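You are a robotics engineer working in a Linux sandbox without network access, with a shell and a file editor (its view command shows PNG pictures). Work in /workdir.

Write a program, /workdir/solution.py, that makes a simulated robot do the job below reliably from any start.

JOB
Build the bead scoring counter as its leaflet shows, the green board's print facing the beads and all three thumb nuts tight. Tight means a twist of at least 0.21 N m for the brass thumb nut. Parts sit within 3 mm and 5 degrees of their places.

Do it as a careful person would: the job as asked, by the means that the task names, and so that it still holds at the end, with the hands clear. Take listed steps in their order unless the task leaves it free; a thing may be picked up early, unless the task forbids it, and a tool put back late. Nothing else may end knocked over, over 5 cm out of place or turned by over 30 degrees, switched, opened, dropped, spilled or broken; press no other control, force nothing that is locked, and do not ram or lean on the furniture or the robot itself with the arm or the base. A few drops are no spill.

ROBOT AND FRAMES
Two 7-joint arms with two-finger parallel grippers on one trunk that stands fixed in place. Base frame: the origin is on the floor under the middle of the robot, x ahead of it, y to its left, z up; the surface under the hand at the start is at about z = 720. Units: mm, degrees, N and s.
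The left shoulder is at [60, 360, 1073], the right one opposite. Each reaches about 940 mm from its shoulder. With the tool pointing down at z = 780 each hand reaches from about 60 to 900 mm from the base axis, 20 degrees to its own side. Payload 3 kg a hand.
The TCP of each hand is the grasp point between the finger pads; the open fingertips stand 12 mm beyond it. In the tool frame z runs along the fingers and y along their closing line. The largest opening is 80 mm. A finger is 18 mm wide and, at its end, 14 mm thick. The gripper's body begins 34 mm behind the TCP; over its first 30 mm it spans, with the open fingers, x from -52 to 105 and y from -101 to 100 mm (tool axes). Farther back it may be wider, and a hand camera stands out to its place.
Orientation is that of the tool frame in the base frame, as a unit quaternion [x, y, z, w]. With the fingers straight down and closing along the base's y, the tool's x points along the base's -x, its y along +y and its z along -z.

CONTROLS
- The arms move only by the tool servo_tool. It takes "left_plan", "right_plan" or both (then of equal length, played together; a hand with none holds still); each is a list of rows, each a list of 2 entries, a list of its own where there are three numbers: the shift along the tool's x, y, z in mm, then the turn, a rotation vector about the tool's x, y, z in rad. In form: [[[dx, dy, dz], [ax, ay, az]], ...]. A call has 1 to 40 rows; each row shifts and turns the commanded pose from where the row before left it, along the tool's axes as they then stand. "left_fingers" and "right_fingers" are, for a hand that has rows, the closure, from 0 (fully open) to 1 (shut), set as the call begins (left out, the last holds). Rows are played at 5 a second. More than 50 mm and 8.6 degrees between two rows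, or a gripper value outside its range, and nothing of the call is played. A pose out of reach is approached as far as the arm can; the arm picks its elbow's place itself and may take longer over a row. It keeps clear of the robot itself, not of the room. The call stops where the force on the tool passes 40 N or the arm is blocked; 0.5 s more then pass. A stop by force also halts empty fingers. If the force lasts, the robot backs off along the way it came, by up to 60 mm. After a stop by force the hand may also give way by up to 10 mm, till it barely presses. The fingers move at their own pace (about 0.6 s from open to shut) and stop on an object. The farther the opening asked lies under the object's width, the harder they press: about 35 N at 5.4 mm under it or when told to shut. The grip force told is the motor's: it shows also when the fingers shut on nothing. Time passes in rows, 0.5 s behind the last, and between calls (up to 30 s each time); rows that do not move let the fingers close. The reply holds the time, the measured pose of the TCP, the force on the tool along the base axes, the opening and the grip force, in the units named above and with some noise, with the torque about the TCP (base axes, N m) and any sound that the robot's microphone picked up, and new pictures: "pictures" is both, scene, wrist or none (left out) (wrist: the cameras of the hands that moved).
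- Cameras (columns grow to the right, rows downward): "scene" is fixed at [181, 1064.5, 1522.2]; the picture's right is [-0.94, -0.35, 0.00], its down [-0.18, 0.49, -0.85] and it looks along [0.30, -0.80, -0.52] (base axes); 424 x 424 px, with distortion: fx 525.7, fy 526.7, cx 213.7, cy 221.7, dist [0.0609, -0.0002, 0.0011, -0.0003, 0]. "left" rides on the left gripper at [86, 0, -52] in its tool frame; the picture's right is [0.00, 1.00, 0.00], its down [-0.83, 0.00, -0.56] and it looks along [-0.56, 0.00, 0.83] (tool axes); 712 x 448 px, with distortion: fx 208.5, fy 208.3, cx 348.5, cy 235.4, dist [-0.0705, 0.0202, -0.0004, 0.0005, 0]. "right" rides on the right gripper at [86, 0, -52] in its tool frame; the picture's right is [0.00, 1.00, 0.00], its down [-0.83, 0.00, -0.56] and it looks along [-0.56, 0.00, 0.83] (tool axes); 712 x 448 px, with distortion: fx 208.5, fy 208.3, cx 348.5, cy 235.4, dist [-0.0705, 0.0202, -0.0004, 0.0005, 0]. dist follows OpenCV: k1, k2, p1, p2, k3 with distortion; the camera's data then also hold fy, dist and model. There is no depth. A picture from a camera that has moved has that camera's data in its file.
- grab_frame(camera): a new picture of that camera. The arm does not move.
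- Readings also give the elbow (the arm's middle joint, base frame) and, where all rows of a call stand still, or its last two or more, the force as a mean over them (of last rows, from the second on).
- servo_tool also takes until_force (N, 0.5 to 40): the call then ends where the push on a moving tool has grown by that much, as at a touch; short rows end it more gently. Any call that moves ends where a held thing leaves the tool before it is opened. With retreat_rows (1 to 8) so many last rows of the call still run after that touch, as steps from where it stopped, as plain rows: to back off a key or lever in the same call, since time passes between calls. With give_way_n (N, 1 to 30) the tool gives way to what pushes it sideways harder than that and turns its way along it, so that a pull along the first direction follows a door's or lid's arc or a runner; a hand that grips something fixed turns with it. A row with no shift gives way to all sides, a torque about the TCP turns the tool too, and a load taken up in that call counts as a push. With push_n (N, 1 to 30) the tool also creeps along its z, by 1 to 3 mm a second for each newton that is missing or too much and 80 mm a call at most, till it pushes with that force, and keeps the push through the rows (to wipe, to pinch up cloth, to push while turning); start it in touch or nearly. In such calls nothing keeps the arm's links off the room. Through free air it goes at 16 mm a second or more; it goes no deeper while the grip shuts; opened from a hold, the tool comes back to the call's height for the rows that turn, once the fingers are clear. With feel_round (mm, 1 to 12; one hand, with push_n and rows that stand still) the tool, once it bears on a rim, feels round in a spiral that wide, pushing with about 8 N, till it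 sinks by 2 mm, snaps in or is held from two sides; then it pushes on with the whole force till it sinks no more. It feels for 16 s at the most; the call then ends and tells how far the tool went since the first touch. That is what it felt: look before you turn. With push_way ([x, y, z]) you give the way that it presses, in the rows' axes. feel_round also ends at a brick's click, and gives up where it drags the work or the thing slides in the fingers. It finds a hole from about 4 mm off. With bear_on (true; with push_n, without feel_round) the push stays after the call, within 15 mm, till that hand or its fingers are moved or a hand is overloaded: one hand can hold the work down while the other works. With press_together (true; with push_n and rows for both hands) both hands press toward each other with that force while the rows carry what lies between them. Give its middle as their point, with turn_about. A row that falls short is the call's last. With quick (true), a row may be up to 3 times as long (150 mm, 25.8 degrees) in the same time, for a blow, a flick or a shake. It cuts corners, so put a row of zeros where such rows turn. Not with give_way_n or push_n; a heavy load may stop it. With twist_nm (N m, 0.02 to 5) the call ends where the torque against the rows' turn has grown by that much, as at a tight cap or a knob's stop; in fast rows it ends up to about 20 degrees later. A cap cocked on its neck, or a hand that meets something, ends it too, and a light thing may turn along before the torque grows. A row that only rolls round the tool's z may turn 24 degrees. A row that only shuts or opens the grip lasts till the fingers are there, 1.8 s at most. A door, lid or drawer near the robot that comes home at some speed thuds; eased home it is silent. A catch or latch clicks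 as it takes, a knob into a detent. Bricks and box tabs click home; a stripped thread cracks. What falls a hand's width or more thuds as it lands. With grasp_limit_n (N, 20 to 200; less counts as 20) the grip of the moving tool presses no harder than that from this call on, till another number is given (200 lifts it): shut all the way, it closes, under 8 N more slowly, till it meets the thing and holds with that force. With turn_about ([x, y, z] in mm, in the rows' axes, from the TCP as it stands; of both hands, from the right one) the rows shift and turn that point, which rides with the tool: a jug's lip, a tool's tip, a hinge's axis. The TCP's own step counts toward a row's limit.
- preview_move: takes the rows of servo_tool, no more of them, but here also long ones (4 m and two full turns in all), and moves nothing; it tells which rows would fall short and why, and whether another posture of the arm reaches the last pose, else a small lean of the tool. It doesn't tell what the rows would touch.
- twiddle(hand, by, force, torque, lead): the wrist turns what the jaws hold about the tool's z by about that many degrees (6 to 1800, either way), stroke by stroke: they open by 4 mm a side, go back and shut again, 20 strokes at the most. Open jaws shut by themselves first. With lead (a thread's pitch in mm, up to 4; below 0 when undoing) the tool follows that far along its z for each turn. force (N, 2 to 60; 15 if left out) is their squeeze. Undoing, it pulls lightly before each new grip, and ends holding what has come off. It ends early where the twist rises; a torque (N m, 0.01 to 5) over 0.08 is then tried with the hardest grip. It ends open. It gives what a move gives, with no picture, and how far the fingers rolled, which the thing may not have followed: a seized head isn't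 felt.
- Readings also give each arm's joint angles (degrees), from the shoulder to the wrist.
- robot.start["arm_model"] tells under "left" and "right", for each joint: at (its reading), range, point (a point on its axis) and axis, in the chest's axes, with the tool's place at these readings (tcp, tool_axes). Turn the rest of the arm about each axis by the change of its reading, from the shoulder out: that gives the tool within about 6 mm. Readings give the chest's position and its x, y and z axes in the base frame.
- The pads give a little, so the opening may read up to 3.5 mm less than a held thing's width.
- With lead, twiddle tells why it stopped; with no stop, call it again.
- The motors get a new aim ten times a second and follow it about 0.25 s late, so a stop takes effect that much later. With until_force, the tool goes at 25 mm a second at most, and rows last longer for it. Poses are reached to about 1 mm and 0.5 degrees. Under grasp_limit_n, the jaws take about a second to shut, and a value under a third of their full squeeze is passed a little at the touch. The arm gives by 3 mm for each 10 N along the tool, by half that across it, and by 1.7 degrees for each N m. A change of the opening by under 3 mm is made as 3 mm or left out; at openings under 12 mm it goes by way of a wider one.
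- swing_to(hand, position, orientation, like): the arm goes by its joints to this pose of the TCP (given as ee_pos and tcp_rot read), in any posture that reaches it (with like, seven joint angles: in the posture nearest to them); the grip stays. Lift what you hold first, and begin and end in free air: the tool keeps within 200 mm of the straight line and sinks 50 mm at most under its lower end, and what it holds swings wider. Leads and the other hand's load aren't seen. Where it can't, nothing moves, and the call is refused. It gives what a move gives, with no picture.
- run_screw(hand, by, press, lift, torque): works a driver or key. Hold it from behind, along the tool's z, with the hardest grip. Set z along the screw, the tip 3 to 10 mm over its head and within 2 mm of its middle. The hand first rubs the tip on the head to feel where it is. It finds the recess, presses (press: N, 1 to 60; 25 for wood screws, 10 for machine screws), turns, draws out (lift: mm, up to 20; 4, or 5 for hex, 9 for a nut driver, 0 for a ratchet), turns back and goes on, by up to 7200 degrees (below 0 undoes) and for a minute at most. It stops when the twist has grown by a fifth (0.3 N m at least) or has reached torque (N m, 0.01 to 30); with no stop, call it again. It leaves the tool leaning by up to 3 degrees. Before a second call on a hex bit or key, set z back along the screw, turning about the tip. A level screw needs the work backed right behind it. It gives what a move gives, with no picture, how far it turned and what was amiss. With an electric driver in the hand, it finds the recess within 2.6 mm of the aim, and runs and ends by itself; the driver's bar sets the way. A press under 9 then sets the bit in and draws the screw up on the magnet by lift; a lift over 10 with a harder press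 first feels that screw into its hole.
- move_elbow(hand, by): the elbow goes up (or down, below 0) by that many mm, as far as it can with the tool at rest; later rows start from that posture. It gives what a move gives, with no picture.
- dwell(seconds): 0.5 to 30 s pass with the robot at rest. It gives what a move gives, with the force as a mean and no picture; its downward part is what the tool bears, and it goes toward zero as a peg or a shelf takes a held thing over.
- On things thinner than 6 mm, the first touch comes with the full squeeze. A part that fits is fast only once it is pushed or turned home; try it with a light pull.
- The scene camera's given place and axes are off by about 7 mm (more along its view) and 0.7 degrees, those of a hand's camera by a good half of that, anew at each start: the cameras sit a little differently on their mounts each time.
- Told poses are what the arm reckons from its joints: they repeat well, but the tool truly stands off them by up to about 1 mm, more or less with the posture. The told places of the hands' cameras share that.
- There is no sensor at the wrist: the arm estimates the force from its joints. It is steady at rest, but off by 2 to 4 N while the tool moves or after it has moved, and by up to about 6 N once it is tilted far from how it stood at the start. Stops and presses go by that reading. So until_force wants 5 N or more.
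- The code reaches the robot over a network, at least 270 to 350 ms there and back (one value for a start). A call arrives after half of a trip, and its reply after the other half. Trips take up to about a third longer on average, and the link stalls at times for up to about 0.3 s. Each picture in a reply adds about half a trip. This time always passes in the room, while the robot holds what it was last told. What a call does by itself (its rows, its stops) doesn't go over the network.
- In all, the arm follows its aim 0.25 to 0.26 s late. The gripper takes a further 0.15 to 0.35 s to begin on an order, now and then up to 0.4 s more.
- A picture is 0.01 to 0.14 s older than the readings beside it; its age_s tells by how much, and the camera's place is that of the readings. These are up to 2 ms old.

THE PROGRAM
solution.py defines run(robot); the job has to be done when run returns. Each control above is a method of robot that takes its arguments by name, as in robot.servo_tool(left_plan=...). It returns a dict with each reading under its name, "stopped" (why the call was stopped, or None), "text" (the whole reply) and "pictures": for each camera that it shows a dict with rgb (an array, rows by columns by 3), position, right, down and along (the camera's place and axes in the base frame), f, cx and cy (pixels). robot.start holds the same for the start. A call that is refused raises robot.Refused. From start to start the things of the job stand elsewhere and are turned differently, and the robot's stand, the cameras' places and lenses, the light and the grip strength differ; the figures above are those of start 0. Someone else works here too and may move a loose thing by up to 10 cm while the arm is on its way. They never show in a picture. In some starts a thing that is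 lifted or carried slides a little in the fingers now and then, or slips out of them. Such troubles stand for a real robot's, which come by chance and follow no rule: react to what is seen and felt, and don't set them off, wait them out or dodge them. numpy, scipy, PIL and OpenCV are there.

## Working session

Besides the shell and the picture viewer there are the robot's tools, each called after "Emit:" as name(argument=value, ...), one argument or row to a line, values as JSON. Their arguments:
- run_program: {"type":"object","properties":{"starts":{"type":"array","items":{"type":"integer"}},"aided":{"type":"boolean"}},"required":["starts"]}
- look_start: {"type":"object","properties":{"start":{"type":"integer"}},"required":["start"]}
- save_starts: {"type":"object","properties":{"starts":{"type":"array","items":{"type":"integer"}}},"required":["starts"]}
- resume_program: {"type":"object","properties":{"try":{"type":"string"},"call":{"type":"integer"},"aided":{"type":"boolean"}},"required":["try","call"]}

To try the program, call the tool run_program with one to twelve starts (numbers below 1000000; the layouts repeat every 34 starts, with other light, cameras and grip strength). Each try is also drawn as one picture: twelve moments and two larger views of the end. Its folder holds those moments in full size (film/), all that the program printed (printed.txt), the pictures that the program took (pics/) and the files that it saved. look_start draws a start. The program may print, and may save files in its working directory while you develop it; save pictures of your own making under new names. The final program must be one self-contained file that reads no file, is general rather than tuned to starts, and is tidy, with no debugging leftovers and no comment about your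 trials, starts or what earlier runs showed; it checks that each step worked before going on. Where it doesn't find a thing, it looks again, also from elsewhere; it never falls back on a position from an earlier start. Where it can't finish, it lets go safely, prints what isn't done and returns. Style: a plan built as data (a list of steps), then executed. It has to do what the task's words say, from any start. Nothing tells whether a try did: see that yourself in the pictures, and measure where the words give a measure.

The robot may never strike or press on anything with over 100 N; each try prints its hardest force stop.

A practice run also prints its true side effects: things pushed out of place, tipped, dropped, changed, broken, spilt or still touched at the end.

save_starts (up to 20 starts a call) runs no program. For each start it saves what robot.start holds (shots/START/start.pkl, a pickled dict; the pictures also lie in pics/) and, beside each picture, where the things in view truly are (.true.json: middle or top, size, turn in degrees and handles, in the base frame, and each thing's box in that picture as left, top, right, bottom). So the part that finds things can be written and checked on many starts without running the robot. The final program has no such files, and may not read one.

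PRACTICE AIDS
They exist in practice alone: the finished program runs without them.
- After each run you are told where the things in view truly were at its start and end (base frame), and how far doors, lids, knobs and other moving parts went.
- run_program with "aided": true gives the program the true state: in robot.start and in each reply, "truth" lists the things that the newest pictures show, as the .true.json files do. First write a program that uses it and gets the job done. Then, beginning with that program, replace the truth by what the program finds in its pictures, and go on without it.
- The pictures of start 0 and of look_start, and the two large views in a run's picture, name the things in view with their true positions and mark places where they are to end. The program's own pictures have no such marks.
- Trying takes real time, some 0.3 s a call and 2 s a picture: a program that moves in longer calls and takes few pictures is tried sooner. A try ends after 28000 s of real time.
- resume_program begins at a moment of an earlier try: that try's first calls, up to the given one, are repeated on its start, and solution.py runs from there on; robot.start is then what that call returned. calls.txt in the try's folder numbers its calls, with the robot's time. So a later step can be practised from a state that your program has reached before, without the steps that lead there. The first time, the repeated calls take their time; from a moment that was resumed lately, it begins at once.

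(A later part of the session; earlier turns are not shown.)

```bash
cd /workdir && cat src/d_arm.py src/e_world.py src/f_hand.py
```

```text
SIDE = {"left": 1, "right": -1}
TRAVEL = TABLE + 265        # at this height of the TCP a hand clears everything on the table


def tool_axes(yaw=0.0, pitch=0.0):
    """The tool pointing down. At yaw 0 its camera is toward the robot; a pitch above 0 lowers the camera."""
    return frame(yaw) @ turn([0, 1, 0], -pitch) @ np.diag([-1.0, 1.0, -1.0])


class Solid:
    """The convex body that some points span."""

    def __init__(self, *points):
        self.points = np.concatenate(points)
        self.faces = np.unique(ConvexHull(self.points).equations.round(3), axis=0)
        self.low, self.high = self.points.min(0) - 40, self.points.max(0) + 40


def clearance(solids, points):
    """How near the nearest point is to any of the solids, up to 40 mm; below 0 inside."""
    least = 40.0
    for solid in solids:
        near = points[((points > solid.low) & (points < solid.high)).all(1)]
        least = (near @ solid.faces[:, :3].T + solid.faces[:, 3]).max(1).min(initial=least)
    return least


def wheel(radius, y):
    return circle(radius, y, 16)[:, [0, 2, 1]]


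# The hand in the tool's axes. The wrist and the forearm from the wrist joint, with y toward the joint's housing.
FINGER_BOXES = corners([-9, 0, -6], [9, 14, 10]), corners([-10, 8, -34], [10, 30, -8])
HAND_SOLIDS = [Solid(corners([-21, -101, -34], [21, 101, -34]), corners([-31, -102, -95], [31, 102, -60])),
               Solid(circle(44, -100, 16), circle(44, -156, 16), corners([-22, -95, -130], [22, -95, -104])),
               Solid(corners([70, -16, -76], [105, 16, -40])), Solid(corners([25, -9, -96], [80, 9, -60])),
               Solid(corners([-52, -21, -68], [-20, 21, -34]))]
WRIST_SOLIDS = [Solid(wheel(46, 46), wheel(46, -25), wheel(32, -45), circle(44, -51, 16) + [88, 0, 0],
                      circle(40, 76, 16) + [88, 0, 0])]
FOREARM_SOLIDS = [Solid(wheel(53, 46), wheel(50, 95), wheel(32, 128), corners([-30, 62, 140], [30, 105, 140])),
                  Solid(corners([-30, 62, 100], [30, 105, 100]), circle(55, 205, 16), circle(62, 330, 16),
                        circle(45, 165, 16) + [0, 20, 0])]


class Arm:
    """An arm's joints, for telling which poses it reaches and what room it needs there."""

    def __init__(self, start, hand):
        model = start["arm_model"][hand]
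        chest, axes = np.array(start["chest position"]), np.array(start["chest axes"])
        self.at, self.range = np.array(model["at"]), np.array(model["range"])
        self.points, self.axes = chest + np.array(model["point"]) @ axes, unit(np.array(model["axis"]) @ axes)
        self.tcp, self.tool = tool_pose(start, hand)
        self.side = SIDE[hand]
        self.rest = np.array([380, 520 * self.side, TABLE + 300])

    def forward(self, angles):
        """For many sets of joint angles: the joints' points and axes, the TCP and the tool's axes."""
        spin, shift = np.tile(np.eye(3), (len(angles), 1, 1)), np.zeros((len(angles), 3))
        points, axes = [], []
        for point, axis, angle in zip(self.points, self.axes, (angles - self.at).T):
            points.append(spin @ point + shift)
            axes.append(spin @ axis)
            spin = spin @ turn(np.outer(angle, axis), 1)
            shift = points[-1] - spin @ point
        return np.stack(points, 1), np.stack(axes, 1), spin @ self.tcp + shift, spin @ self.tool

    def solve(self, places, tools, swivel=0.0):
        """Joint angles with the elbow up for many tool poses, and the degrees left to the nearest joint stop."""
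        angles = np.tile(self.at, (len(places), 1))
        for step in range(24):
            points, axes, tcp, tool = self.forward(angles)
            if step == 0:
                angles[:, 6] += np.degrees(np.arctan2((np.cross(tool[..., 1], tools[..., 1]) * axes[:, 6]).sum(1),
                                                      (tool[..., 1] * tools[..., 1]).sum(1)))
                continue
            error = np.c_[(places - tcp) / 300, Rotation.from_matrix(tools @ tool.transpose(0, 2, 1)).as_rotvec(),
                          np.radians(swivel - angles[:, 2]) * 0.1]
            rates = np.concatenate([np.cross(axes, tcp[:, None] - points) / 300, axes,
                                    np.broadcast_to(0.1 * np.eye(7)[:, 2:3], (len(places), 7, 1))], 2)
            change = np.linalg.solve(rates @ rates.transpose(0, 2, 1) + 0.002 * np.eye(7), rates @ error[..., None])
            angles += np.clip(np.degrees(change[..., 0]), -12, 12)
            angles[:, :6] = np.clip(angles[:, :6], *self.range[:6].T)
        middle = self.range[6].mean()
        angles[:, 6] = (angles[:, 6] - middle + 180) % 360 - 180 + middle
        spare = np.minimum(angles - self.range[:, 0], self.range[:, 1] - angles)
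        spare[:, 3] = np.minimum(spare[:, 3], angles[:, 3] - 27)       # at about 27 degrees the arm is stretched
        spare[:, 6] -= 10
        return angles, np.where(np.linalg.norm(error[:, :6], axis=1) < 0.01, spare.min(1), -1)

    def links(self, angles):
        """The poses of the forearm and of the wrist, for each set of joint angles."""
        points, axes, tcp, tool = self.forward(angles)
        wrist, side, up = points[:, 4], -self.side * axes[:, 5], -tool[..., 2]
        back = axes[:, 4] * np.sign(((points[:, 3] - wrist) * axes[:, 4]).sum(1, keepdims=True))
        out = unit(tcp - wrist - up * ((tcp - wrist) * up).sum(1, keepdims=True))
        return (wrist, np.stack([np.cross(side, back), side, back], 2)), (wrist, np.stack([out, side, up], 2))

    def room(self, places, tools, gap, obstacles, swivel=0.0):
        """For many tool poses, reached from above: about how far (mm) each may be missed without a touch or a stop."""
        way = np.linspace(places, places * [1, 1, 0] + [0, 0, TRAVEL], 3)
        angles, spare = self.solve(np.concatenate(way), np.tile(tools, (3, 1, 1)), swivel)
        spare = (spare.reshape(3, -1) * [[1], [2], [2]]).min(0)
        forearm, wrist = self.links(angles[:len(places)])
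        fingers = [Solid(FINGER_BOXES[k] * [1, side, 1] + [0, side * gap / 2, 0]) for k in (0, 1) for side in (1, -1)]
        lowest = np.min([(tools[:, 2] @ solid.points.T).min(1) for solid in HAND_SOLIDS], 0) + places[:, 2]
        from_other = np.linalg.norm((places - self.rest * [1, -1, 1])[:, :2], axis=1) - 320
        rooms = np.where(spare > 0, np.min([2 * spare, 2 * (lowest - TABLE), from_other], 0), -99.0)
        for k in np.flatnonzero(rooms > 0):
            local = (obstacles - places[k]) @ tools[k]
            rooms[k] = min(rooms[k], 2 * clearance(fingers, local) + 4, clearance(HAND_SOLIDS, local),
                           clearance(WRIST_SOLIDS, (obstacles - wrist[0][k]) @ wrist[1][k]),
                           clearance(FOREARM_SOLIDS, (obstacles - forearm[0][k]) @ forearm[1][k]))
        return rooms


def block(pose, low, high, step=9):
    """Points that fill a box in the frame of a part."""
    spans = [np.linspace(a, b, int(np.ceil((b - a) / step)) + 1) for a, b in zip(low, high)]
    return pose[0] + np.stack(np.meshgrid(*spans), -1).reshape(-1, 3) @ pose[1].T


HOME_ROD = {"white": 0, "yellow": 1, "red": 2}        # four of each, then a black bead on every rod


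@dataclass(eq=False)
class Loose:
    """A bead or a nut on the table."""
    kind: str
    place: np.ndarray


def inside(pose, points, half_x, half_y, x=0.0):
    local = (points - pose[0]) @ pose[1]
    return box(local[..., 0] - x, local[..., 1], half_x, half_y)


def level(place, z):
    return np.r_[place[:2], z]


class World:
    """What is known of the table. Poses are (place, axes)."""

    def __init__(self):
        self.base = self.bar = self.board = self.stand = self.leaflet = None
        self.loose, self.clutter, self.bare = [], np.zeros((0, 3)), np.zeros((0, 3))
        self.stacks, self.nuts_on = [0, 0, 0], [False, False, False]
        self.board_in = self.bar_on = self.frame_out = False

    def changed(self, **state):
        """The same table in another state, to plan ahead."""
        other = copy.copy(self)
        vars(other).update(state)
        return other

    def of_kind(self, kind):
        return [item for item in self.loose if item.kind == kind]

    def missing(self):
        """The kinds of bead or nut of which fewer are known than are still needed."""
        needed = {"black": sum(count < 5 for count in self.stacks), "nut": self.nuts_on.count(False),
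                  **{colour: 4 - self.stacks[index] for colour, index in HOME_ROD.items()}}
        return [kind for kind, count in needed.items() if len(self.of_kind(kind)) < count]

    def rod(self, index, z):
        return level(self.base[0] + self.base[1] @ HOLES[index], z)

    def seated_board(self):
        return self.base[0] + self.base[1] @ [GROOVE, 0, BOARD_TOP - BASE_TOP], self.base[1]

    def seated_bar(self):
        return self.rod(1, SHOULDER + BAR_HEIGHT), self.base[1]

    def leaning_leaflet(self):
        return self.leaflet[0], self.leaflet[1] @ turn([0, 1, 0], 32)

    def bead_columns(self):
        return [self.rod(k, BASE_TOP) + np.r_[circle(19), circle(19, BEAD_HEIGHT * count + 1)]
                for k, count in enumerate(self.stacks) if count and not self.frame_out]

    def screens(self):
        """Tall things that hide the table behind them."""
        boxes = [(self.seated_board() if self.board_in else self.board, [-3, -82, -160], [3, 82, 3]),
                 (self.bar_on and self.seated_bar(), [-30, -96, -15], [30, 96, 15]),
                 (self.leaflet and self.leaning_leaflet(), [0, -212, 0], [1, 212, 315])]
        return [pose[0] + corners(low, high) @ pose[1].T for pose, low, high in boxes if pose] + self.bead_columns()

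    def taken(self, points, margin):
        """Which points lie on the jig, the bar, the board's stand or the leaflet."""
        zones = [(self.base, 43.5, 116, 0), (None if self.bar_on else self.bar, 29, 95, 0), (self.stand, 22, 92, 0),
                 (self.leaflet, 150, 210, 150)]
        return np.any([inside(pose, points, x + margin, y + margin, middle)
                       for pose, x, y, middle in zones if pose], 0)

    def note_clutter(self, views):
        """Whatever else is large on the table is kept clear of, up to the height of the board."""
        tones, grid = mosaic(views, AREA, TABLE + 15, 4.0)
        top = table_top(tones)
        solid = ndimage.binary_closing(grey_in(tones) & top & ~self.taken(grid, 12), np.ones((9, 9)))
        solid = ndimage.binary_opening(solid, np.ones((15, 15)))
        core = ndimage.binary_erosion(solid, iterations=4)
        rim, wall = (grid[mask & ~ndimage.binary_erosion(mask)][::2] for mask in (solid, core))
        self.clutter = np.concatenate([rim] + [wall + [0, 0, z] for z in range(15, 160, 20)])
        self.bare = grid[::5, ::5][ndimage.binary_erosion(top & ~solid, iterations=15)[::5, ::5]]

    def obstacles(self, *but):
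        """Points on everything that the arms must keep clear of, but for some parts or rods."""
        parts = [self.clutter, block(self.base, [-43.5, -116, -8], [43.5, 116, -8])]
        if not self.frame_out:
            parts.append(block(self.base, [-29, -95, 0], [29, 95, 0]))
            for k, count in enumerate(self.stacks):
                parts += [self.rod(k, z) + circle(4 if z < SHOULDER else 2.5, 0, 4)
                          for z in np.arange(TIP, BASE_TOP, -10) if k not in but]
                parts += [self.rod(k, BASE_TOP + 10 * n) + circle(18, 0, 12) for n in range(1, 2 * count + 1)]
        parts += [item.place + circle(15 if item.kind == "nut" else 18, z, 16)
                  for item in self.loose if item not in but for z in (0, -8 if item.kind == "nut" else 8)]
        board = self.seated_board() if self.board_in else self.board
        if board and "board" not in but:
            parts.append(block(board, [0, -80, -150], [0, 80, 0]))
        if self.stand:
            parts.append(block(self.stand, [-22, -92, 0], [22, 92, 0]))
        bar = self.seated_bar() if self.bar_on else self.bar
        if bar and "bar" not in but:
            parts.append(block(bar, [-29, -95, -BAR_HEIGHT], [29, 95, 0], 14))
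        if self.leaflet:
            parts.append(block(self.leaning_leaflet(), [-3, -214, 0], [-3, 214, 315], 12))
        return np.concatenate(parts)


DRIFT = 18                  # degrees that an upper arm may wander round its axis
STILL = [[0, 0, 0], [0, 0, 0]]
UP = np.array([0.0, 0.0, 1.0])


class Trouble(Exception):
    """A step did not go as it should."""


@dataclass
class Grip:
    """For a kind of part: how far the fingers open round it, and between which widths they shut on it."""
    opening: float
    least: float
    most: float


GRIPS = {"nut": Grip(44, 27, 31), "bar": Grip(74, 55, 60.5), "board": Grip(26, 2, 6), "frame": Grip(30, 6, 11),
         **dict.fromkeys(("white", "yellow", "red", "black"), Grip(50, 32.5, 37))}


@dataclass
class Load:
    """A part in the fingers: its pose and the tool's at one moment, and the tool's where it was taken."""
    kind: str
    part: tuple
    tool: tuple
    origin: tuple


def carried(pose, before, after):
    """Where a pose goes when it rides along from one pose to another."""
    spin = after[1] @ before[1].T
    return after[0] + spin @ (pose[0] - before[0]), spin @ pose[1]


def eased(seat, corner, shift, tilt):
    """The pose of a part whose corner is shifted from its seat, and which is tilted about that corner."""
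    axes = seat[1] @ turn(tilt, 1)
    return seat[0] + seat[1] @ np.add(corner, shift) - axes @ corner, axes


def degrees_between(axes, other):
    return np.degrees(Rotation.from_matrix(axes.T @ other).magnitude())


def lean_and_yaw(tool):
    """A tool's orientation as a yaw followed by a lean (a rotation vector in degrees)."""
    axis = np.cross(UP, -tool[:, 2])
    lean = unit(axis + 1e-12) * np.degrees(np.arctan2(np.linalg.norm(axis), -tool[2, 2]))
    return lean, yaw_of(-turn(lean, -1) @ tool)


class Hand:
    """One arm with its gripper and its camera."""

    def __init__(self, robot, name):
        self.robot, self.name, self.arm = robot, name, Arm(robot.start, name)
        self.reply, self.mount = robot.start, np.zeros(6)
        self.aim = self.pose
        self.load = None

    @property
    def pose(self):
        return tool_pose(self.reply, self.name)

    @property
    def gap(self):
        return self.reading("finger_gap")

    @property
    def part(self):
        """The pose of the part in the fingers."""
        return carried(self.load.part, self.load.tool, self.pose)

    @part.setter
    def part(self, pose):
        self.load.part, self.load.tool = pose, self.pose

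    def pose_for(self, goal):
        """Where the tool stands when the part in the fingers is at the goal."""
        return carried(self.load.tool, self.load.part, goal)

    def reading(self, name):
        return self.reply[f"{self.name}_{name}"]

    def play(self, rows, opening=None, look=False, **options):
        """Plays rows. Tells whether a touch or a twist that the options ask for has ended them."""
        if opening is not None:
            options[self.name + "_fingers"] = float(np.clip(1 - opening / 80, 0, 1))
        try:
            for first in range(0, len(rows), 40):
                options[self.name + "_plan"] = rows[first:first + 40]
                self.reply = self.robot.servo_tool(pictures="wrist" if look and first + 40 >= len(rows) else "none",
                                                   **options)
                if self.reply["stopped"]:
                    break
        except self.robot.Refused as refusal:
            self.aim = self.pose
            raise Trouble(refusal) from None
        (place, tool), (aim, aim_tool), stop = self.pose, self.aim, self.reply["stopped"] or ""
        short = (rows[0] is not STILL and "until_force" not in options
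                 and (np.linalg.norm(place - aim) > 4 or degrees_between(tool, aim_tool) > 3))
        pull = 1 if stop or short else 0.15
        self.aim = (aim + pull * (place - aim),
                    Rotation.from_rotvec(pull * Rotation.from_matrix(tool @ aim_tool.T).as_rotvec()).as_matrix()
                    @ aim_tool)
        if self.load and self.gap < 0.7 * GRIPS[self.load.kind].least:
            self.load = None
            raise Trouble("it has slipped out of the fingers")
        if "as much as was asked" in stop or ("twist_nm" in options and ("torque" in stop or "twist" in stop)):
            return True
        if stop or short:
            raise Trouble(stop or "the arm fell short")
        return False

    def move(self, *poses, step=30, angle=8.4, rest=0, **options):
        """Goes through the poses in rows of at most step (mm) and angle (degrees), then rests for some rows."""
        rows = []
        for place, tool in poses:
            start, axes = self.aim
            spin = Rotation.from_matrix(axes.T @ tool).as_rotvec()
            count = int(np.ceil(max(np.linalg.norm(place - start) / step, np.degrees(np.linalg.norm(spin)) / angle, 1)))
            for _ in range(count):
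                rows.append([((place - start) @ axes / count).tolist(), (spin / count).tolist()])
                axes = axes @ Rotation.from_rotvec(spin / count).as_matrix()
            self.aim = np.array(place, float), tool
        return self.play(rows + [STILL] * rest, **options)

    def view(self, *poses, **options):
        """Goes through the poses and takes a picture at the last."""
        self.move(*poses, rest=2, look=True, **options)
        return View(self.reply, self.name, self.mount)

    def route(self, place, tool, height=TRAVEL):
        """Poses that lead up, over and down to a pose, turning the way round that the wrist allows."""
        start, axes = self.aim
        height = max(height, place[2])
        ends = level(start, max(start[2], height)), level(place, height)
        (lean, yaw), (new_lean, new_yaw) = lean_and_yaw(axes), lean_and_yaw(tool)
        bearing = [np.degrees(np.arctan2(*(end - self.arm.points[0])[1::-1])) for end in ends]
        roll = self.arm.solve(ends[1][None], tool[None])[0][0, 6] - self.reading("joint angles")[6]
        expected = bearing[1] - bearing[0] + self.arm.side * roll
        swing = (new_yaw - yaw - expected + 180) % 360 - 180 + expected
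        count = max(np.linalg.norm(ends[1] - ends[0]) / 45, np.hypot(swing, np.linalg.norm(new_lean - lean)) / 8, 1)
        over = [(ends[0] + k * (ends[1] - ends[0]), turn(lean + k * (new_lean - lean), 1) @ tool_axes(yaw + k * swing))
                for k in np.linspace(0, 1, int(np.ceil(count)) + 1)]
        return over + [(place, tool)] * bool(place[2] < height)

    def rise(self, z=TRAVEL):
        """The pose straight above the hand."""
        return level(self.aim[0], max(z, self.aim[0][2])), self.aim[1]

    def descend(self, place, tool):
        self.move((place, tool), step=5, until_force=8)
        if self.pose[0][2] > place[2] + 2.5:
            raise Trouble("the hand has met something")

    def ease_in(self, seat, corner, stages):
        """Sets the part into a snug seat corner first. Each stage is a shift of that corner and a tilt about it."""
        for stage in stages:
            self.move(self.pose_for(eased(seat, corner, *stage)), step=1.5, angle=0.7, until_force=10)

    def roll_left(self, way):
        """How many degrees the wrist can still roll: clockwise from above for way 1, the other way for -1."""
        sign = -way * self.arm.side
        return sign * (self.arm.range[6, int(sign > 0)] - self.reading("joint angles")[6]) - 12

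    def roll(self, degrees, sink=0.0, **options):
        count = int(abs(degrees) // 23) + 1
        poses = [(self.aim[0] - k * sink * UP, self.aim[1] @ frame(k * degrees)) for k in np.arange(1, count + 1) / count]
        return self.move(*poses, angle=24, **options)

    def lift_elbow(self, slack=3):
        """Takes up the posture that the plans reckon with, where the upper arm is over slack degrees from it."""
        place, tool = self.aim
        (angles,), (spare,) = self.arm.solve(place[None], tool[None])
        off = np.abs(angles - self.reading("joint angles"))
        if spare > 0 and (off[2] > slack or off[4] > 60):
            try:
                self.reply = self.robot.swing_to(hand=self.name, position=place.tolist(), like=angles.tolist(),
                                                 orientation=Rotation.from_matrix(tool).as_quat().tolist())
            except self.robot.Refused:
                self.reply = self.robot.move_elbow(hand=self.name, by=100)
            self.aim = self.pose

    def grip(self, kind, force=200):
        """Shuts the fingers, and lets go again if what they hold is not as wide as it should be."""
        self.move(rest=2, opening=0, grasp_limit_n=force)
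        width = self.gap
        if not GRIPS[kind].least < width < GRIPS[kind].most:
            self.move(rest=1, opening=GRIPS[kind].opening)
            raise Trouble(f"the fingers shut to {width:.1f} mm")

    def carry(self, kind, part):
        self.load = Load(kind, part, self.pose, self.pose)

    def release(self, opening):
        self.load = None
        self.move(rest=2, opening=opening)

    def withdraw(self):
        """Goes straight up, with open fingers unless they carry something."""
        with contextlib.suppress(Trouble):
            self.move(rest=3)
        if not self.load:
            self.move(rest=1, opening=max(self.gap + 10 * (self.reading("gripper_force") > 5), 26))
        self.move(self.rise(self.aim[0][2] + 30 * (self.aim[0][2] < TRAVEL - 30)), step=5)
        self.move(self.rise(), step=20)
        if not self.load:
            self.lift_elbow(DRIFT)

    def park(self):
        if np.linalg.norm(self.aim[0] - self.arm.rest) > 20:
            self.move(*self.route(self.arm.rest, tool_axes()), step=48)
            self.lift_elbow(DRIFT)
```

```bash
cd /workdir && cat src/g_plan.py src/z_run.py devfoot.py
```

```text
AMPLE, ENOUGH, LEAST = 20.0, 8.0, 3.0        # room round the arm, in mm
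PITCHES = (0, -10, 10, -20, -30, 20, -40, -50, -5, 5, -15, 15, -25, -35, -45)
YAWS = np.arange(0, 360, 10)
FACING = np.array([0, 180, 10, -10, 170, 190, 20, -20, 160, 200, 30, -30, 150, 210, 40, -40, 140, 220])


@dataclass
class Carry:
    """A way to move a part: the hand, its poses at both ends, and the least room at either."""
    hand: object = None
    pick: tuple = None
    put: tuple = None
    room: float = -99.0
    worth: float = -99.0


def grasp_height(pitch):
    """The height of the TCP over the table at which the fingertips just clear it."""
    return 2 + 12 * np.cos(np.radians(pitch)) + 9 * abs(np.sin(np.radians(pitch)))


def entry_tilt(end, lean=4):
    """How the board is turned to meet its groove with the corner at one end first."""
    return -10 * end, lean, 0


def roomiest(hand, places, tools, gap, obstacles, costs=0.0):
    """Of some poses, the one with the most room less its cost: that pose and its room."""
    places = np.broadcast_to(places, (len(tools), 3))
    rooms = np.minimum(hand.arm.room(places, np.array(tools), gap, obstacles), AMPLE)
    best = np.argmax(rooms - costs)
    return (places[best].copy(), tools[best]), rooms[best]


def at_rod(world, index, kind):
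    """The poses in which a hand leaves a bead or a nut on a rod."""
    obstacles = world.obstacles(index)

    @functools.cache
    def put(hand, pitch):
        if kind == "nut" and pitch:
            return None, -99.0
        if kind == "nut":
            return roomiest(hand, world.rod(index, TIP + 10), [tool_axes(yaw) for yaw in FACING], 40, obstacles,
                            0.2 * np.arange(len(FACING)))
        return roomiest(hand, world.rod(index, SHOULDER - 11 + grasp_height(pitch)),
                        [tool_axes(yaw, pitch) for yaw in FACING], 44, obstacles, 0.2 * np.arange(len(FACING)))
    return put


def at_spot(world, item, spot):
    """The poses in which a hand sets a bead or a nut down on the table."""
    obstacles = world.obstacles(item)

    def put(hand, pitch):
        return roomiest(hand, level(spot, TABLE + grasp_height(pitch)), [tool_axes(yaw, pitch) for yaw in YAWS],
                        GRIPS[item.kind].opening, obstacles, 0.01 * np.abs((YAWS + 180) % 360 - 180))
    return put


def plan_carry(world, item, put, hands):
    """The best way to take a bead or a nut to where put says, with the tool leaning alike at both ends."""
    best, obstacles = Carry(), world.obstacles(item)
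    for pitch in PITCHES:
        for rank, hand in enumerate(hands):
            cost = 0.1 * abs(pitch) + rank
            end, end_room = put(hand, pitch) if AMPLE - cost > best.worth else (None, -99.0)
            if end_room - cost > best.worth:
                swing = np.abs((YAWS - lean_and_yaw(end[1])[1] + 180) % 360 - 180)
                start, room = roomiest(hand, level(item.place, TABLE + grasp_height(pitch)),
                                       [tool_axes(yaw, pitch) for yaw in YAWS], GRIPS[item.kind].opening, obstacles,
                                       0.01 * swing)
                if min(room, end_room) - cost > best.worth:
                    best = Carry(hand, start, end, min(room, end_room), min(room, end_room) - cost)
    return best


def free_spot(world, item, side=0):
    """An open place on the table in front of the jig, near its middle; with side, toward that hand."""
    x, y, _ = world.bare.T
    spots = world.bare[(x > 380) & (x < world.base[0][0] - 100) & (np.abs(y - 50 * side) < 190)]
    apart = KDTree(world.obstacles(item)[:, :2]).query(spots[:, :2])[0]
    return spots[np.argmax(np.minimum(apart, 55) - 0.08 * np.linalg.norm(spots[:, :2] - [480, 100 * side], axis=1))]


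def best_carry(world, kind, index, hands):
    """Of the parts of a kind, the one that is best taken to a rod: the way and the part."""
    items, put = world.of_kind(kind), at_rod(world, index, kind)
    best = Carry(), next(iter(items), None)
    for item in items:
        if best[0].worth < AMPLE:
            best = max(best, (plan_carry(world, item, put, hands), item), key=lambda entry: entry[0].worth)
    return best


def plan_shift(world, item, hands):
    """The best way to take a bead or a nut to an open place."""
    side = hands[0].arm.side if len(hands) == 1 else 0
    return plan_carry(world, item, at_spot(world, item, free_spot(world, item, side)), hands)


def best_shift(world, items, teams):
    """The part that one of the teams of hands can best take to an open place: the way and the part.

    Where that is a close thing because of a neighbour, it is the neighbour."""
    def best(world, items):
        return max(((plan_shift(world, item, hands), item) for item in items for hands in teams),
                   key=lambda entry: entry[0].worth)

    carry, item = best(world, items)
    for other in world.loose if carry.room < ENOUGH else ():
        if other not in items and np.linalg.norm(other.place - item.place) < 75:
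            without = world.changed(loose=[rest for rest in world.loose if rest is not other])
            first = best(world, [other])
            if min(first[0].room, best(without, [item])[0].room) > max(LEAST, carry.room + 2):
                return first
    return carry, item


def plan_board(world, hand, reverse):
    """The best pose in which to take the board by its top, so that the fingers come between two rods, and its room."""
    (seat, seat_axes), own = world.seated_board(), hand.arm.side * PITCH / 2
    axes, way = frame(yaw_of(world.board[1])), -1 if reverse else 1
    options = list(itertools.product((2, -2, -5, -8), (own, -own), (90, -90)))
    places = np.array([world.board[0] + UP + y * axes[:, 1] for _, y, _ in options])
    tools = np.array([axes @ turn([0, 1, 0], lean) @ tool_axes(yaw) for lean, _, yaw in options])
    on_the_way = hand.arm.solve(places + (TRAVEL - BOARD_TOP) * UP, tools)[1]
    at_seat = hand.arm.solve(np.array([seat + seat_axes @ [15, way * y, 25] for _, y, _ in options]),
                             np.array([seat_axes @ turn(entry_tilt(way * np.sign(y)), 1) @ tool_axes(way * yaw)
                                       for _, y, yaw in options]))[1]
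    return roomiest(hand, places, tools, GRIPS["board"].opening, world.obstacles("board"),
                    0.3 * np.arange(len(options)) + 2 * np.maximum(12 - np.minimum(on_the_way + 4, at_seat), 0))


def plan_bar(world, hands):
    """The best way to take the bar, at or near its middle, and put it on the rods."""
    def at(bar, gap, obstacles):
        foot = bar[0] + (grasp_height(pitch) - BAR_HEIGHT) * UP
        return roomiest(hand, [foot + way * offset * bar[1][:, 1] for way in (1, -1)],
                        [bar[1] @ tool_axes(way * 90, pitch) for way in (1, -1)], gap, obstacles)

    best, on_table, on_frame = Carry(), world.obstacles("bar"), world.obstacles("bar", "board", 0, 1, 2)
    for (rank, hand), pitch, offset in itertools.product(enumerate(hands), (0, -10, 10, -20, -30), (0, 31, -31)):
        cost = rank + 0.3 * abs(pitch) + 0.3 * abs(offset)
        if AMPLE - cost > best.worth:
            (start, room), (end, end_room) = at(world.bar, GRIPS["bar"].opening, on_table), at(world.seated_bar(), 70, on_frame)
            if min(room, end_room) - cost > best.worth:
                best = Carry(hand, start, end, min(room, end_room), min(room, end_room) - cost)
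    return best


@dataclass
class Step:
    name: str
    action: object
    arguments: tuple = ()
    tries: int = 6


RODS = ("left", "middle", "right")
PLAN = [
    Step("find the parts", Job.survey, tries=3),
    Step("bring awkward parts into the open", Job.clear_awkward),
    *[Step(f"{colour} bead {number} on the {RODS[index]} rod", Job.thread_bead, (colour, index, number))
      for colour, index in HOME_ROD.items() for number in (1, 2, 3, 4)],
    *[Step(f"black bead on the {rod} rod", Job.thread_bead, ("black", index, 5)) for index, rod in enumerate(RODS)],
    Step("bring awkward nuts into the open", Job.clear_awkward),
    Step("board in the groove", Job.place_board, tries=3),
    Step("bar on the rods", Job.place_bar, tries=4),
    *[Step(f"nut tight on the {rod} rod", Job.place_nut, (index,), 8) for index, rod in enumerate(RODS)],
    Step("board upright", Job.right_board, tries=3),
    Step("hands clear", Job.clear_hands, tries=2),
]


def attempt(job, step):
    for number in range(step.tries):
        try:
            job.retrying = number > 0
            if job.retrying:
                job.recover()
            step.action(job, *step.arguments)
            return True
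        except Trouble as trouble:
            print(f"{step.name}: {trouble}")
    return False


def run(robot):
    job = Job(robot)
    for number, step in enumerate(PLAN):
        if not attempt(job, step):
            job.give_up()
            print("Not done:", "; ".join(rest.name for rest in PLAN[number:]))
            return
    print("The counter is built.")


# ---- development only ----
import pickle, sys, time, base64, traceback
np.set_printoptions(precision=2, suppress=True, linewidth=200)
class Spy:
    def __init__(s, robot):
        s.r, s.start, s.Refused, s.log, s.n, s.t = robot, robot.start, robot.Refused, [], 0, 0
    def __getattr__(s, name):
        def call(**k):
            r = getattr(s.r, name)(**k); s.n += 1; s.t = r.get('time_s', s.t)
            f, st = sys._getframe(1), []
            while f and f.f_code.co_name not in ('run', 'attempt'): st.append(f.f_code.co_name); f = f.f_back
            d = {a: b for a, b in r.items() if a not in ('pictures', 'truth')}
            d['pictures'] = {h: {a: b for a, b in c.items() if a != 'rgb'} for h, c in (r.get('pictures') or {}).items()}
            d['jpg'] = {h: cv2.imencode('.jpg', np.asarray(c['rgb'])[..., ::-1], [cv2.IMWRITE_JPEG_QUALITY, 96, cv2.IMWRITE_JPEG_SAMPLING_FACTOR, cv2.IMWRITE_JPEG_SAMPLING_FACTOR_444])[1] for h, c in (r.get('pictures') or {}).items()}
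            s.log.append(dict(n=s.n, name=name, stack=st[::-1], args={a: (len(b) if a.endswith('plan') else b) for a, b in k.items()}, reply=d, step=s.step, real=time.time(), cpu=time.process_time()))
            return r
        return call
def dump(job):
    return pickle.dumps(dict(world=dict(vars(job.world), loose=[(i.kind, i.place) for i in job.world.loose]),
        hands={h.name: (h.mount, h.aim, None) for h in job.hands}, order=job.hands[0].name,
        job={k: v for k, v in vars(job).items() if k not in ('world', 'hands', 'left', 'right', 'robot')}))
def load(job, blob):
    d = pickle.loads(blob); vars(job.world).update(d['world']); job.world.loose = [Loose(*i) for i in d['world']['loose']]
    for h in job.hands: h.mount, h.aim, _ = d['hands'][h.name]
    job.hands.sort(key=lambda h: h.name != d['order']); vars(job).update(d['job'])
RESUME = None
_attempt, _run, _Job = attempt, run, Job
def attempt(job, step):
    spy = job.robot; k = PLAN.index(step)
    if RESUME and k < RESUME[0] or k in SKIP: return True
    if RESUME and k == RESUME[0]: load(job, base64.b64decode(RESUME[1]))
    spy.step = k; spy.states[k] = (spy.n, dump(job))
    return _attempt(job, step)
SKIP = ()
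def run(robot):
    spy = Spy(robot); spy.states = {}; spy.step = -1
    if RESUME: spy.start = dict(pickle.loads(base64.b64decode(RESUME[2])), **{k: v for k, v in robot.start.items() if k != 'arm_model' and 'ee_pos' not in k and 'tcp_rot' not in k}); spy.now = robot.start
    try: _run(spy)
    except Exception: traceback.print_exc(file=sys.stdout)
    print('calls', spy.n, 't', spy.t, 'heard', [(e['n'], e['reply']['heard']) for e in spy.log if e['reply'].get('heard') and 'thread_bead' not in e['stack'][:1] or e['reply'].get('heard') and e['stack'][1] != 'release'])
    pickle.dump(dict(log=spy.log, states=spy.states, start={k: v for k, v in spy.start.items() if k not in ('pictures', 'truth')}), open('log.pkl', 'wb'))
if True:
    _init = Hand.__init__
    def __init(self, robot, name):
        _init(self, robot, name)
        if RESUME: self.reply = robot.now
    Hand.__init__ = __init
```

```bash
cd /workdir && sed -n 1,290p src/h_job.py
```

```text
# Where each hand looks from: x, y toward its own side, height over the table, yaw to that side, pitch.
SURVEY = [(500, 220, 300, 0, -15), (730, 220, 280, 0, -10), (690, 100, 270, 60, 0), (690, 100, 270, -60, 0),
          (690, 100, 270, -130, 0), (600, 0, 265, -20, 20), (540, 30, 280, 0, -15)]
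SECOND_SURVEY = [(450, 330, 300, -40, 0), (450, 0, 270, 0, -25), (730, 150, 270, -170, 0), (730, 330, 270, -150, 0)]
# Offsets that are tried in turn where a part lands beside its seat.
SEARCH = [(0, 0), (1, 0), (-1, 0), (0.5, 0.9), (-0.5, -0.9), (-0.5, 0.9), (0.5, -0.9), (2, 0), (-2, 0),
          (1.5, 0.9), (-1.5, -0.9), (-1.5, 0.9), (1.5, -0.9), (0, 1.8), (0, -1.8)]
IN_PADS = np.array([0.3, 3, 1.5, 4, 0, 0.2])        # how a part can lie between the pads, its x across them
BOARD_TRAVEL = TIP + BOARD_HEIGHT + 15
MEETING = np.array([450, 0, TABLE + 330])           # where one hand passes a nut to the other
THREAD = 0.8                                        # mm a turn
TWIST = 0.4                                         # N m: the 0.21 asked for, and a reserve for the reading's error
NUT_SQUEEZE = 33                                    # N: with this grip the fingers slip round a nut at about 0.55 N m


def square(centre, reach):
    return centre[0] - reach, centre[0] + reach, centre[1] - reach, centre[1] + reach


class Job:
    """The steps of the job. Each one can be begun again after a Trouble."""

    def __init__(self, robot):
        self.robot, self.world = robot, World()
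        self.hands = [Hand(robot, name) for name in SIDE]
        self.calibrated = self.retrying = False

    # Looking

    def other(self, hand):
        return next(other for other in self.hands if other is not hand)

    def holder(self, kind):
        return next((hand for hand in self.hands if hand.load and hand.load.kind == kind), None)

    def free_hands(self):
        return [hand for hand in self.hands if not hand.load]

    def use(self, hand):
        """Gives this hand the table to itself."""
        self.hands = [hand, self.other(hand)]
        if not self.hands[1].load:
            self.hands[1].park()
        return hand

    def look_round(self, places):
        views = []
        for hand in self.free_hands():
            side, own = self.use(hand).arm.side, []
            for x, y, z, yaw, pitch in places:
                own.append(hand.view(*hand.route(np.array([x, side * y, TABLE + z]), tool_axes(side * yaw, pitch)),
                                     opening=80, step=48))
            if not self.calibrated:
                hand.mount = calibrate(own)
            views += own
        self.calibrated = True
        return views

    def front_view(self, hand):
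        """Looks at the frame from in front, where the other hand has room to work at it."""
        axes = self.world.base[1] @ frame(-35 * hand.arm.side)
        place = level(self.world.base[0], TABLE + 215) - 245 * axes[:, 0]
        return hand.view(*hand.route(place, axes @ tool_axes(0, 12)), opening=80, step=40)

    def unscreened(self, views):
        return [view.past(self.world.screens()) for view in views]

    def note_rounds(self, views, area=AREA):
        """Brings the beads and nuts in an area up to date."""
        world, views = self.world, self.unscreened(views)
        unseen = list(world.loose)
        for kind, place, share in find_rounds(views, area):
            known = [item for item in unseen if np.linalg.norm(item.place[:2] - place[:2]) < 15]
            if known:
                unseen.remove(known[0])
                if np.linalg.norm(known[0].place[:2] - place[:2]) > 4 and share > 0.6:
                    known[0].kind, known[0].place = kind, place
            elif share > 0.55 and not world.taken(place, 0):
                world.loose.append(Loose(kind, place))
        for item in unseen:
            face = level(item.place, TABLE + 15) + circle(10)
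            near = [view for view in steepest(views, item.place, 3) if view.shows(view.project(face)).all()]
            if (near and area[0] < item.place[0] < area[1] and area[2] < item.place[1] < area[3]
                    and strangeness(tone_at(near, face)) < 0.2 and not judge_round(near, item.place, item.kind)):
                world.loose.remove(item)

    def note_board(self, board):
        self.world.board = level(board[0], BOARD_TOP), board[1]
        if not inside(self.world.base, board[0], 43.5, 116):
            self.world.stand = level(board[0], TABLE + 20), frame(yaw_of(board[1]))

    def survey(self):
        world, views = self.world, self.look_round(SURVEY)
        if self.retrying:
            views += self.look_round(SECOND_SURVEY)
        world.base, board = find_base(views), find_board(views)
        if not (world.base and board):
            raise Trouble("the frame or the board is not to be seen")
        self.note_board(board)
        world.bar, world.leaflet = find_bar(self.unscreened(views)), find_leaflet(self.unscreened(views), world.base)
        if not (world.bar and world.leaflet):
            raise Trouble("the bar or the leaflet is not to be seen")
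        world.note_clutter(self.unscreened(views))
        self.note_rounds(views)
        self.take_stock([SECOND_SURVEY])

    def take_stock(self, rounds=(SURVEY, SECOND_SURVEY)):
        """Looks for beads and nuts while some are missing."""
        for places in rounds:
            if self.world.missing():
                self.note_rounds(self.look_round(places))

    # Moving parts on the table

    def pick(self, item, carry):
        """Takes a bead or a nut."""
        world, hand, kind = self.world, self.use(carry.hand), item.kind
        (place, tool), opening = carry.pick, GRIPS[kind].opening
        view = hand.view(*hand.route(level(place, TRAVEL), tool), opening=opening, step=48)
        self.note_rounds([view], square(place, 140))
        place, obstacles = level(item.place, place[2]), world.obstacles(item)
        if item not in world.loose or roomiest(hand, place, [tool], opening, obstacles)[1] < min(carry.room - 2, ENOUGH):
            raise Trouble("things have been moved")
        room = hand.arm.room(place[None], tool[None], opening, obstacles, hand.reading("joint angles")[2])[0]
        hand.lift_elbow(3 if room < AMPLE else DRIFT)
        view = hand.view((place + 55 * UP, tool))
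        upturned = find_upturned_nut(view, place) if kind == "nut" else None
        found = judge_round([view], place, kind) if upturned is None else (kind, upturned)
        if not found:
            world.loose.remove(item)
            raise Trouble("it is not there")
        item.kind, item.place = found[:2]
        if item.kind != kind or np.linalg.norm(item.place[:2] - place[:2]) > max(4, carry.room / 2):
            raise Trouble("it is not as it seemed")
        hand.descend(level(item.place, place[2] - (upturned is not None)), tool)
        hand.grip(kind)
        hand.carry(kind, (level(hand.pose[0], item.place[2]), frame(lean_and_yaw(tool)[1] + 90)))
        world.loose.remove(item)
        if upturned is not None:
            self.turn_over(hand, item)
            raise Trouble("the nut lay upside down")
        return hand

    def turn_over(self, giver, nut):
        """The other hand takes a nut from the opposite side and sets it down the right way up."""
        taker = self.other(giver)
        put = at_spot(self.world, nut, free_spot(self.world, nut, taker.arm.side))(taker, 0)[0]

        def facing(hand, away):
            side = hand.arm.side
            return MEETING + [0, side * away, 0], turn([1, 0, 0], -90 * side) @ tool_axes(90 * side * (hand is taker))

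        giver.move(*giver.route(*facing(giver, NUT_HEIGHT - 1)), step=30)
        taker.move(*taker.route(*facing(taker, 70)), opening=GRIPS["nut"].opening, step=40)
        taker.move(facing(taker, 0), step=5, until_force=8)
        taker.grip("nut")
        taker.load = Load("nut", (taker.pose[0], taker.pose[1] @ tool_axes()), taker.pose, put)
        giver.release(GRIPS["nut"].opening)
        giver.move(facing(giver, 90), step=15)
        self.set_down(self.use(taker), *put)

    def set_down(self, hand, place, tool):
        """Lowers what the hand holds till it stands, and lets go."""
        world, kind = self.world, hand.load.kind
        hand.move(*hand.route(level(place, BOARD_TRAVEL if kind == "board" else TRAVEL), tool), step=30)
        hand.move((place + 25 * UP, tool), step=20)
        hand.move((place - UP, tool), step=2, until_force=6)
        part = hand.part
        hand.release(GRIPS[kind].opening)
        if kind == "bar":
            world.bar = level(part[0], TABLE + BAR_HEIGHT), frame(yaw_of(part[1]))
        elif kind not in ("board", "frame"):
            world.loose.append(Loose(kind, level(part[0], TABLE + (NUT_HEIGHT if kind == "nut" else BEAD_HEIGHT / 2))))
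        self.note_rounds([hand.view(hand.rise())], square(place, 60))

    def awkward(self):
        """The beads and nuts that no hand could take once the parts before them are on the frame."""
        later = {False: self.world.changed(frame_out=False, stacks=[4, 4, 4]),
                 True: self.world.changed(frame_out=False, stacks=[5, 5, 5], board_in=True, bar_on=True)}
        return [item for item in self.world.loose for world in [later[item.kind == "nut"]]
                if plan_carry(world, item, at_rod(world, HOME_ROD.get(item.kind, 1), item.kind), self.hands).room < ENOUGH
                and plan_shift(world, item, self.hands).room < ENOUGH]

    def clear_awkward(self):
        self.bring_into_open(self.awkward())

    def bring_into_open(self, items):
        """Sets parts down in front of the jig; for those behind the rods, one hand holds the frame away."""
        world = self.world
        while items:
            holder, hands = self.holder("frame"), self.free_hands()
            carry, item = best_shift(world, items, [hands])
            if carry.room < ENOUGH and not holder and not world.board_in:
                freed = best_shift(world.changed(frame_out=True), items, [[hand] for hand in hands])[0]
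                if freed.room > max(LEAST, carry.room + 2):
                    self.take_frame(self.other(freed.hand))
                    continue
            if carry.room >= LEAST:
                self.set_down(self.pick(item, carry), *carry.put)
                items = [other for other in items if other is not item and other in world.loose]
            elif holder:
                self.return_frame(holder)
            else:
                break
        if self.holder("frame"):
            self.return_frame(self.holder("frame"))

    def take_frame(self, hand):
        world, opening = self.world, GRIPS["frame"].opening
        tools = [tool_axes(yaw, pitch) for pitch in (0, -10, -20) for yaw in (0, 180, 90, 270)]
        (place, tool), room = roomiest(self.use(hand), world.rod(1, SHOULDER + 1), tools, opening,
                                       world.obstacles(0, 1, 2), 0.3 * np.arange(len(tools)))
        if room < LEAST:
            raise Trouble("the frame is out of reach")
        base = self.sight_tips(hand.view(*hand.route(level(place, TIP + 20), tool), opening=opening, step=40))
        hand.descend(level(base[0], place[2]), tool)
        hand.grip("frame")
        hand.carry("frame", world.base)
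        world.frame_out = True
        hand.move(hand.rise(place[2] + 20), step=2)
        hand.move(hand.rise(), (hand.arm.rest, tool), step=20)

    def return_frame(self, hand):
        world, (place, tool) = self.world, hand.load.origin
        self.use(hand).move((level(place, TRAVEL), tool), step=20)
        for x, y in SEARCH[:7]:
            hand.part = sight_hanging_frame(hand.view((place + 45 * UP, tool), step=10), hand.part)
            hand.move(hand.pose_for((world.base[0] + 22 * UP, world.base[1])), step=8)
            hand.ease_in((world.base[0] + [x, y, 0], world.base[1]), (29, 95, -20), [
                ((-3, -3, 17), (-1.4, 4.5, 0)), ((-3, -3, 9), (-1.4, 4.5, 0)), ((2, 2, 9), (-1.4, 4.5, 0)),
                ((1.5, 1.5, 9), (0, 0, 0)), ((0, 0, -3), (0, 0, 0))])
            if hand.part[0][2] < BASE_TOP + 4:
                break
            hand.move(hand.rise(hand.aim[0][2] + 20), step=4)
        else:
            raise Trouble("the frame does not go back into the jig")
        hand.release(GRIPS["frame"].opening)
        world.frame_out = False
        world.base = fit([hand.view(hand.rise(TIP + 20))], BASE, *world.base, [1, 1, 0, 0, 0, 0.3])[:2]

    # Putting parts on the rods

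    def sight_tips(self, view):
        """The pose of the frame that the tips of its rods show."""
        place, axes, share = fit([view], TIPS, *self.world.base, [1.5, 1.5, 0.7, 0, 0, 0.2], (5, 3, 1.5, 1.2))
        return (place, axes) if share > 0.35 else self.world.base

    def put_over_tips(self, hand, shape, hover, index, top, slack, stride):
        """Lowers a held part over the tips till its origin is within slack of the height top. Gives the pose aimed at."""
        hand.move(*hand.route(level(hover[0], TRAVEL), hover[1]), step=25 if shape is BAR else 40)
        for x, y in SEARCH:
            view = hand.view(hover, step=20)
            *held, share = fit([view], shape, *hand.part, IN_PADS, (6, 4, 2, 1.2))
            if share < 0.35:
                raise Trouble("it has turned in the fingers")
            hand.part = held
            base = self.sight_tips(view.past([held[0] + body @ held[1].T for body in shape.bodies]))
            axes = frame(yaw_of(held[1]))
            if shape is BAR:
                axes = base[1] @ frame(180 * (held[1][:, 0] @ base[1][:, 0] < 0))
            elif degrees_between(axes, held[1]) < 4:
                axes = held[1]
            place, tool = hand.pose_for((level(base[0] + base[1] @ HOLES[index], top) + [stride * x, stride * y, 0], axes))
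            hand.move((level(place, hover[0][2] - 4), tool), rest=1, step=15)
            hand.move((place, tool), step=3, until_force=6)
            if hand.pose[0][2] < place[2] + slack:
                return place, tool
            hand.move(hand.rise(hover[0][2]), step=8)
        raise Trouble("it does not go over the tip")

    def feel_past_shoulder(self, hand, place, tool):
        """A bead's hole is little wider than the rod. Where it catches on the shoulder, it is tried round about."""
        for x, y in SEARCH[1:] + SEARCH + SEARCH:
            if hand.pose[0][2] < place[2] + 5:
                return
            spot, clear = place + [1.25 * x, 1.25 * y, 0], hand.pose[0][2] + 3
            hand.move(hand.rise(clear), (level(spot, clear), tool), rest=1)
            hand.move((spot, tool), step=2, until_force=6)
        raise Trouble("it does not go past the rod's shoulder")

    def fetch(self, kind, index):
        """Takes a bead or a nut for a rod. Gives the hand and a pose over that rod."""
        world = self.world
        if self.holder("frame"):
            self.return_frame(self.holder("frame"))
        carry, item = best_carry(world, kind, index, self.hands)
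        if item and carry.room < ENOUGH:
            self.bring_into_open([item])
```

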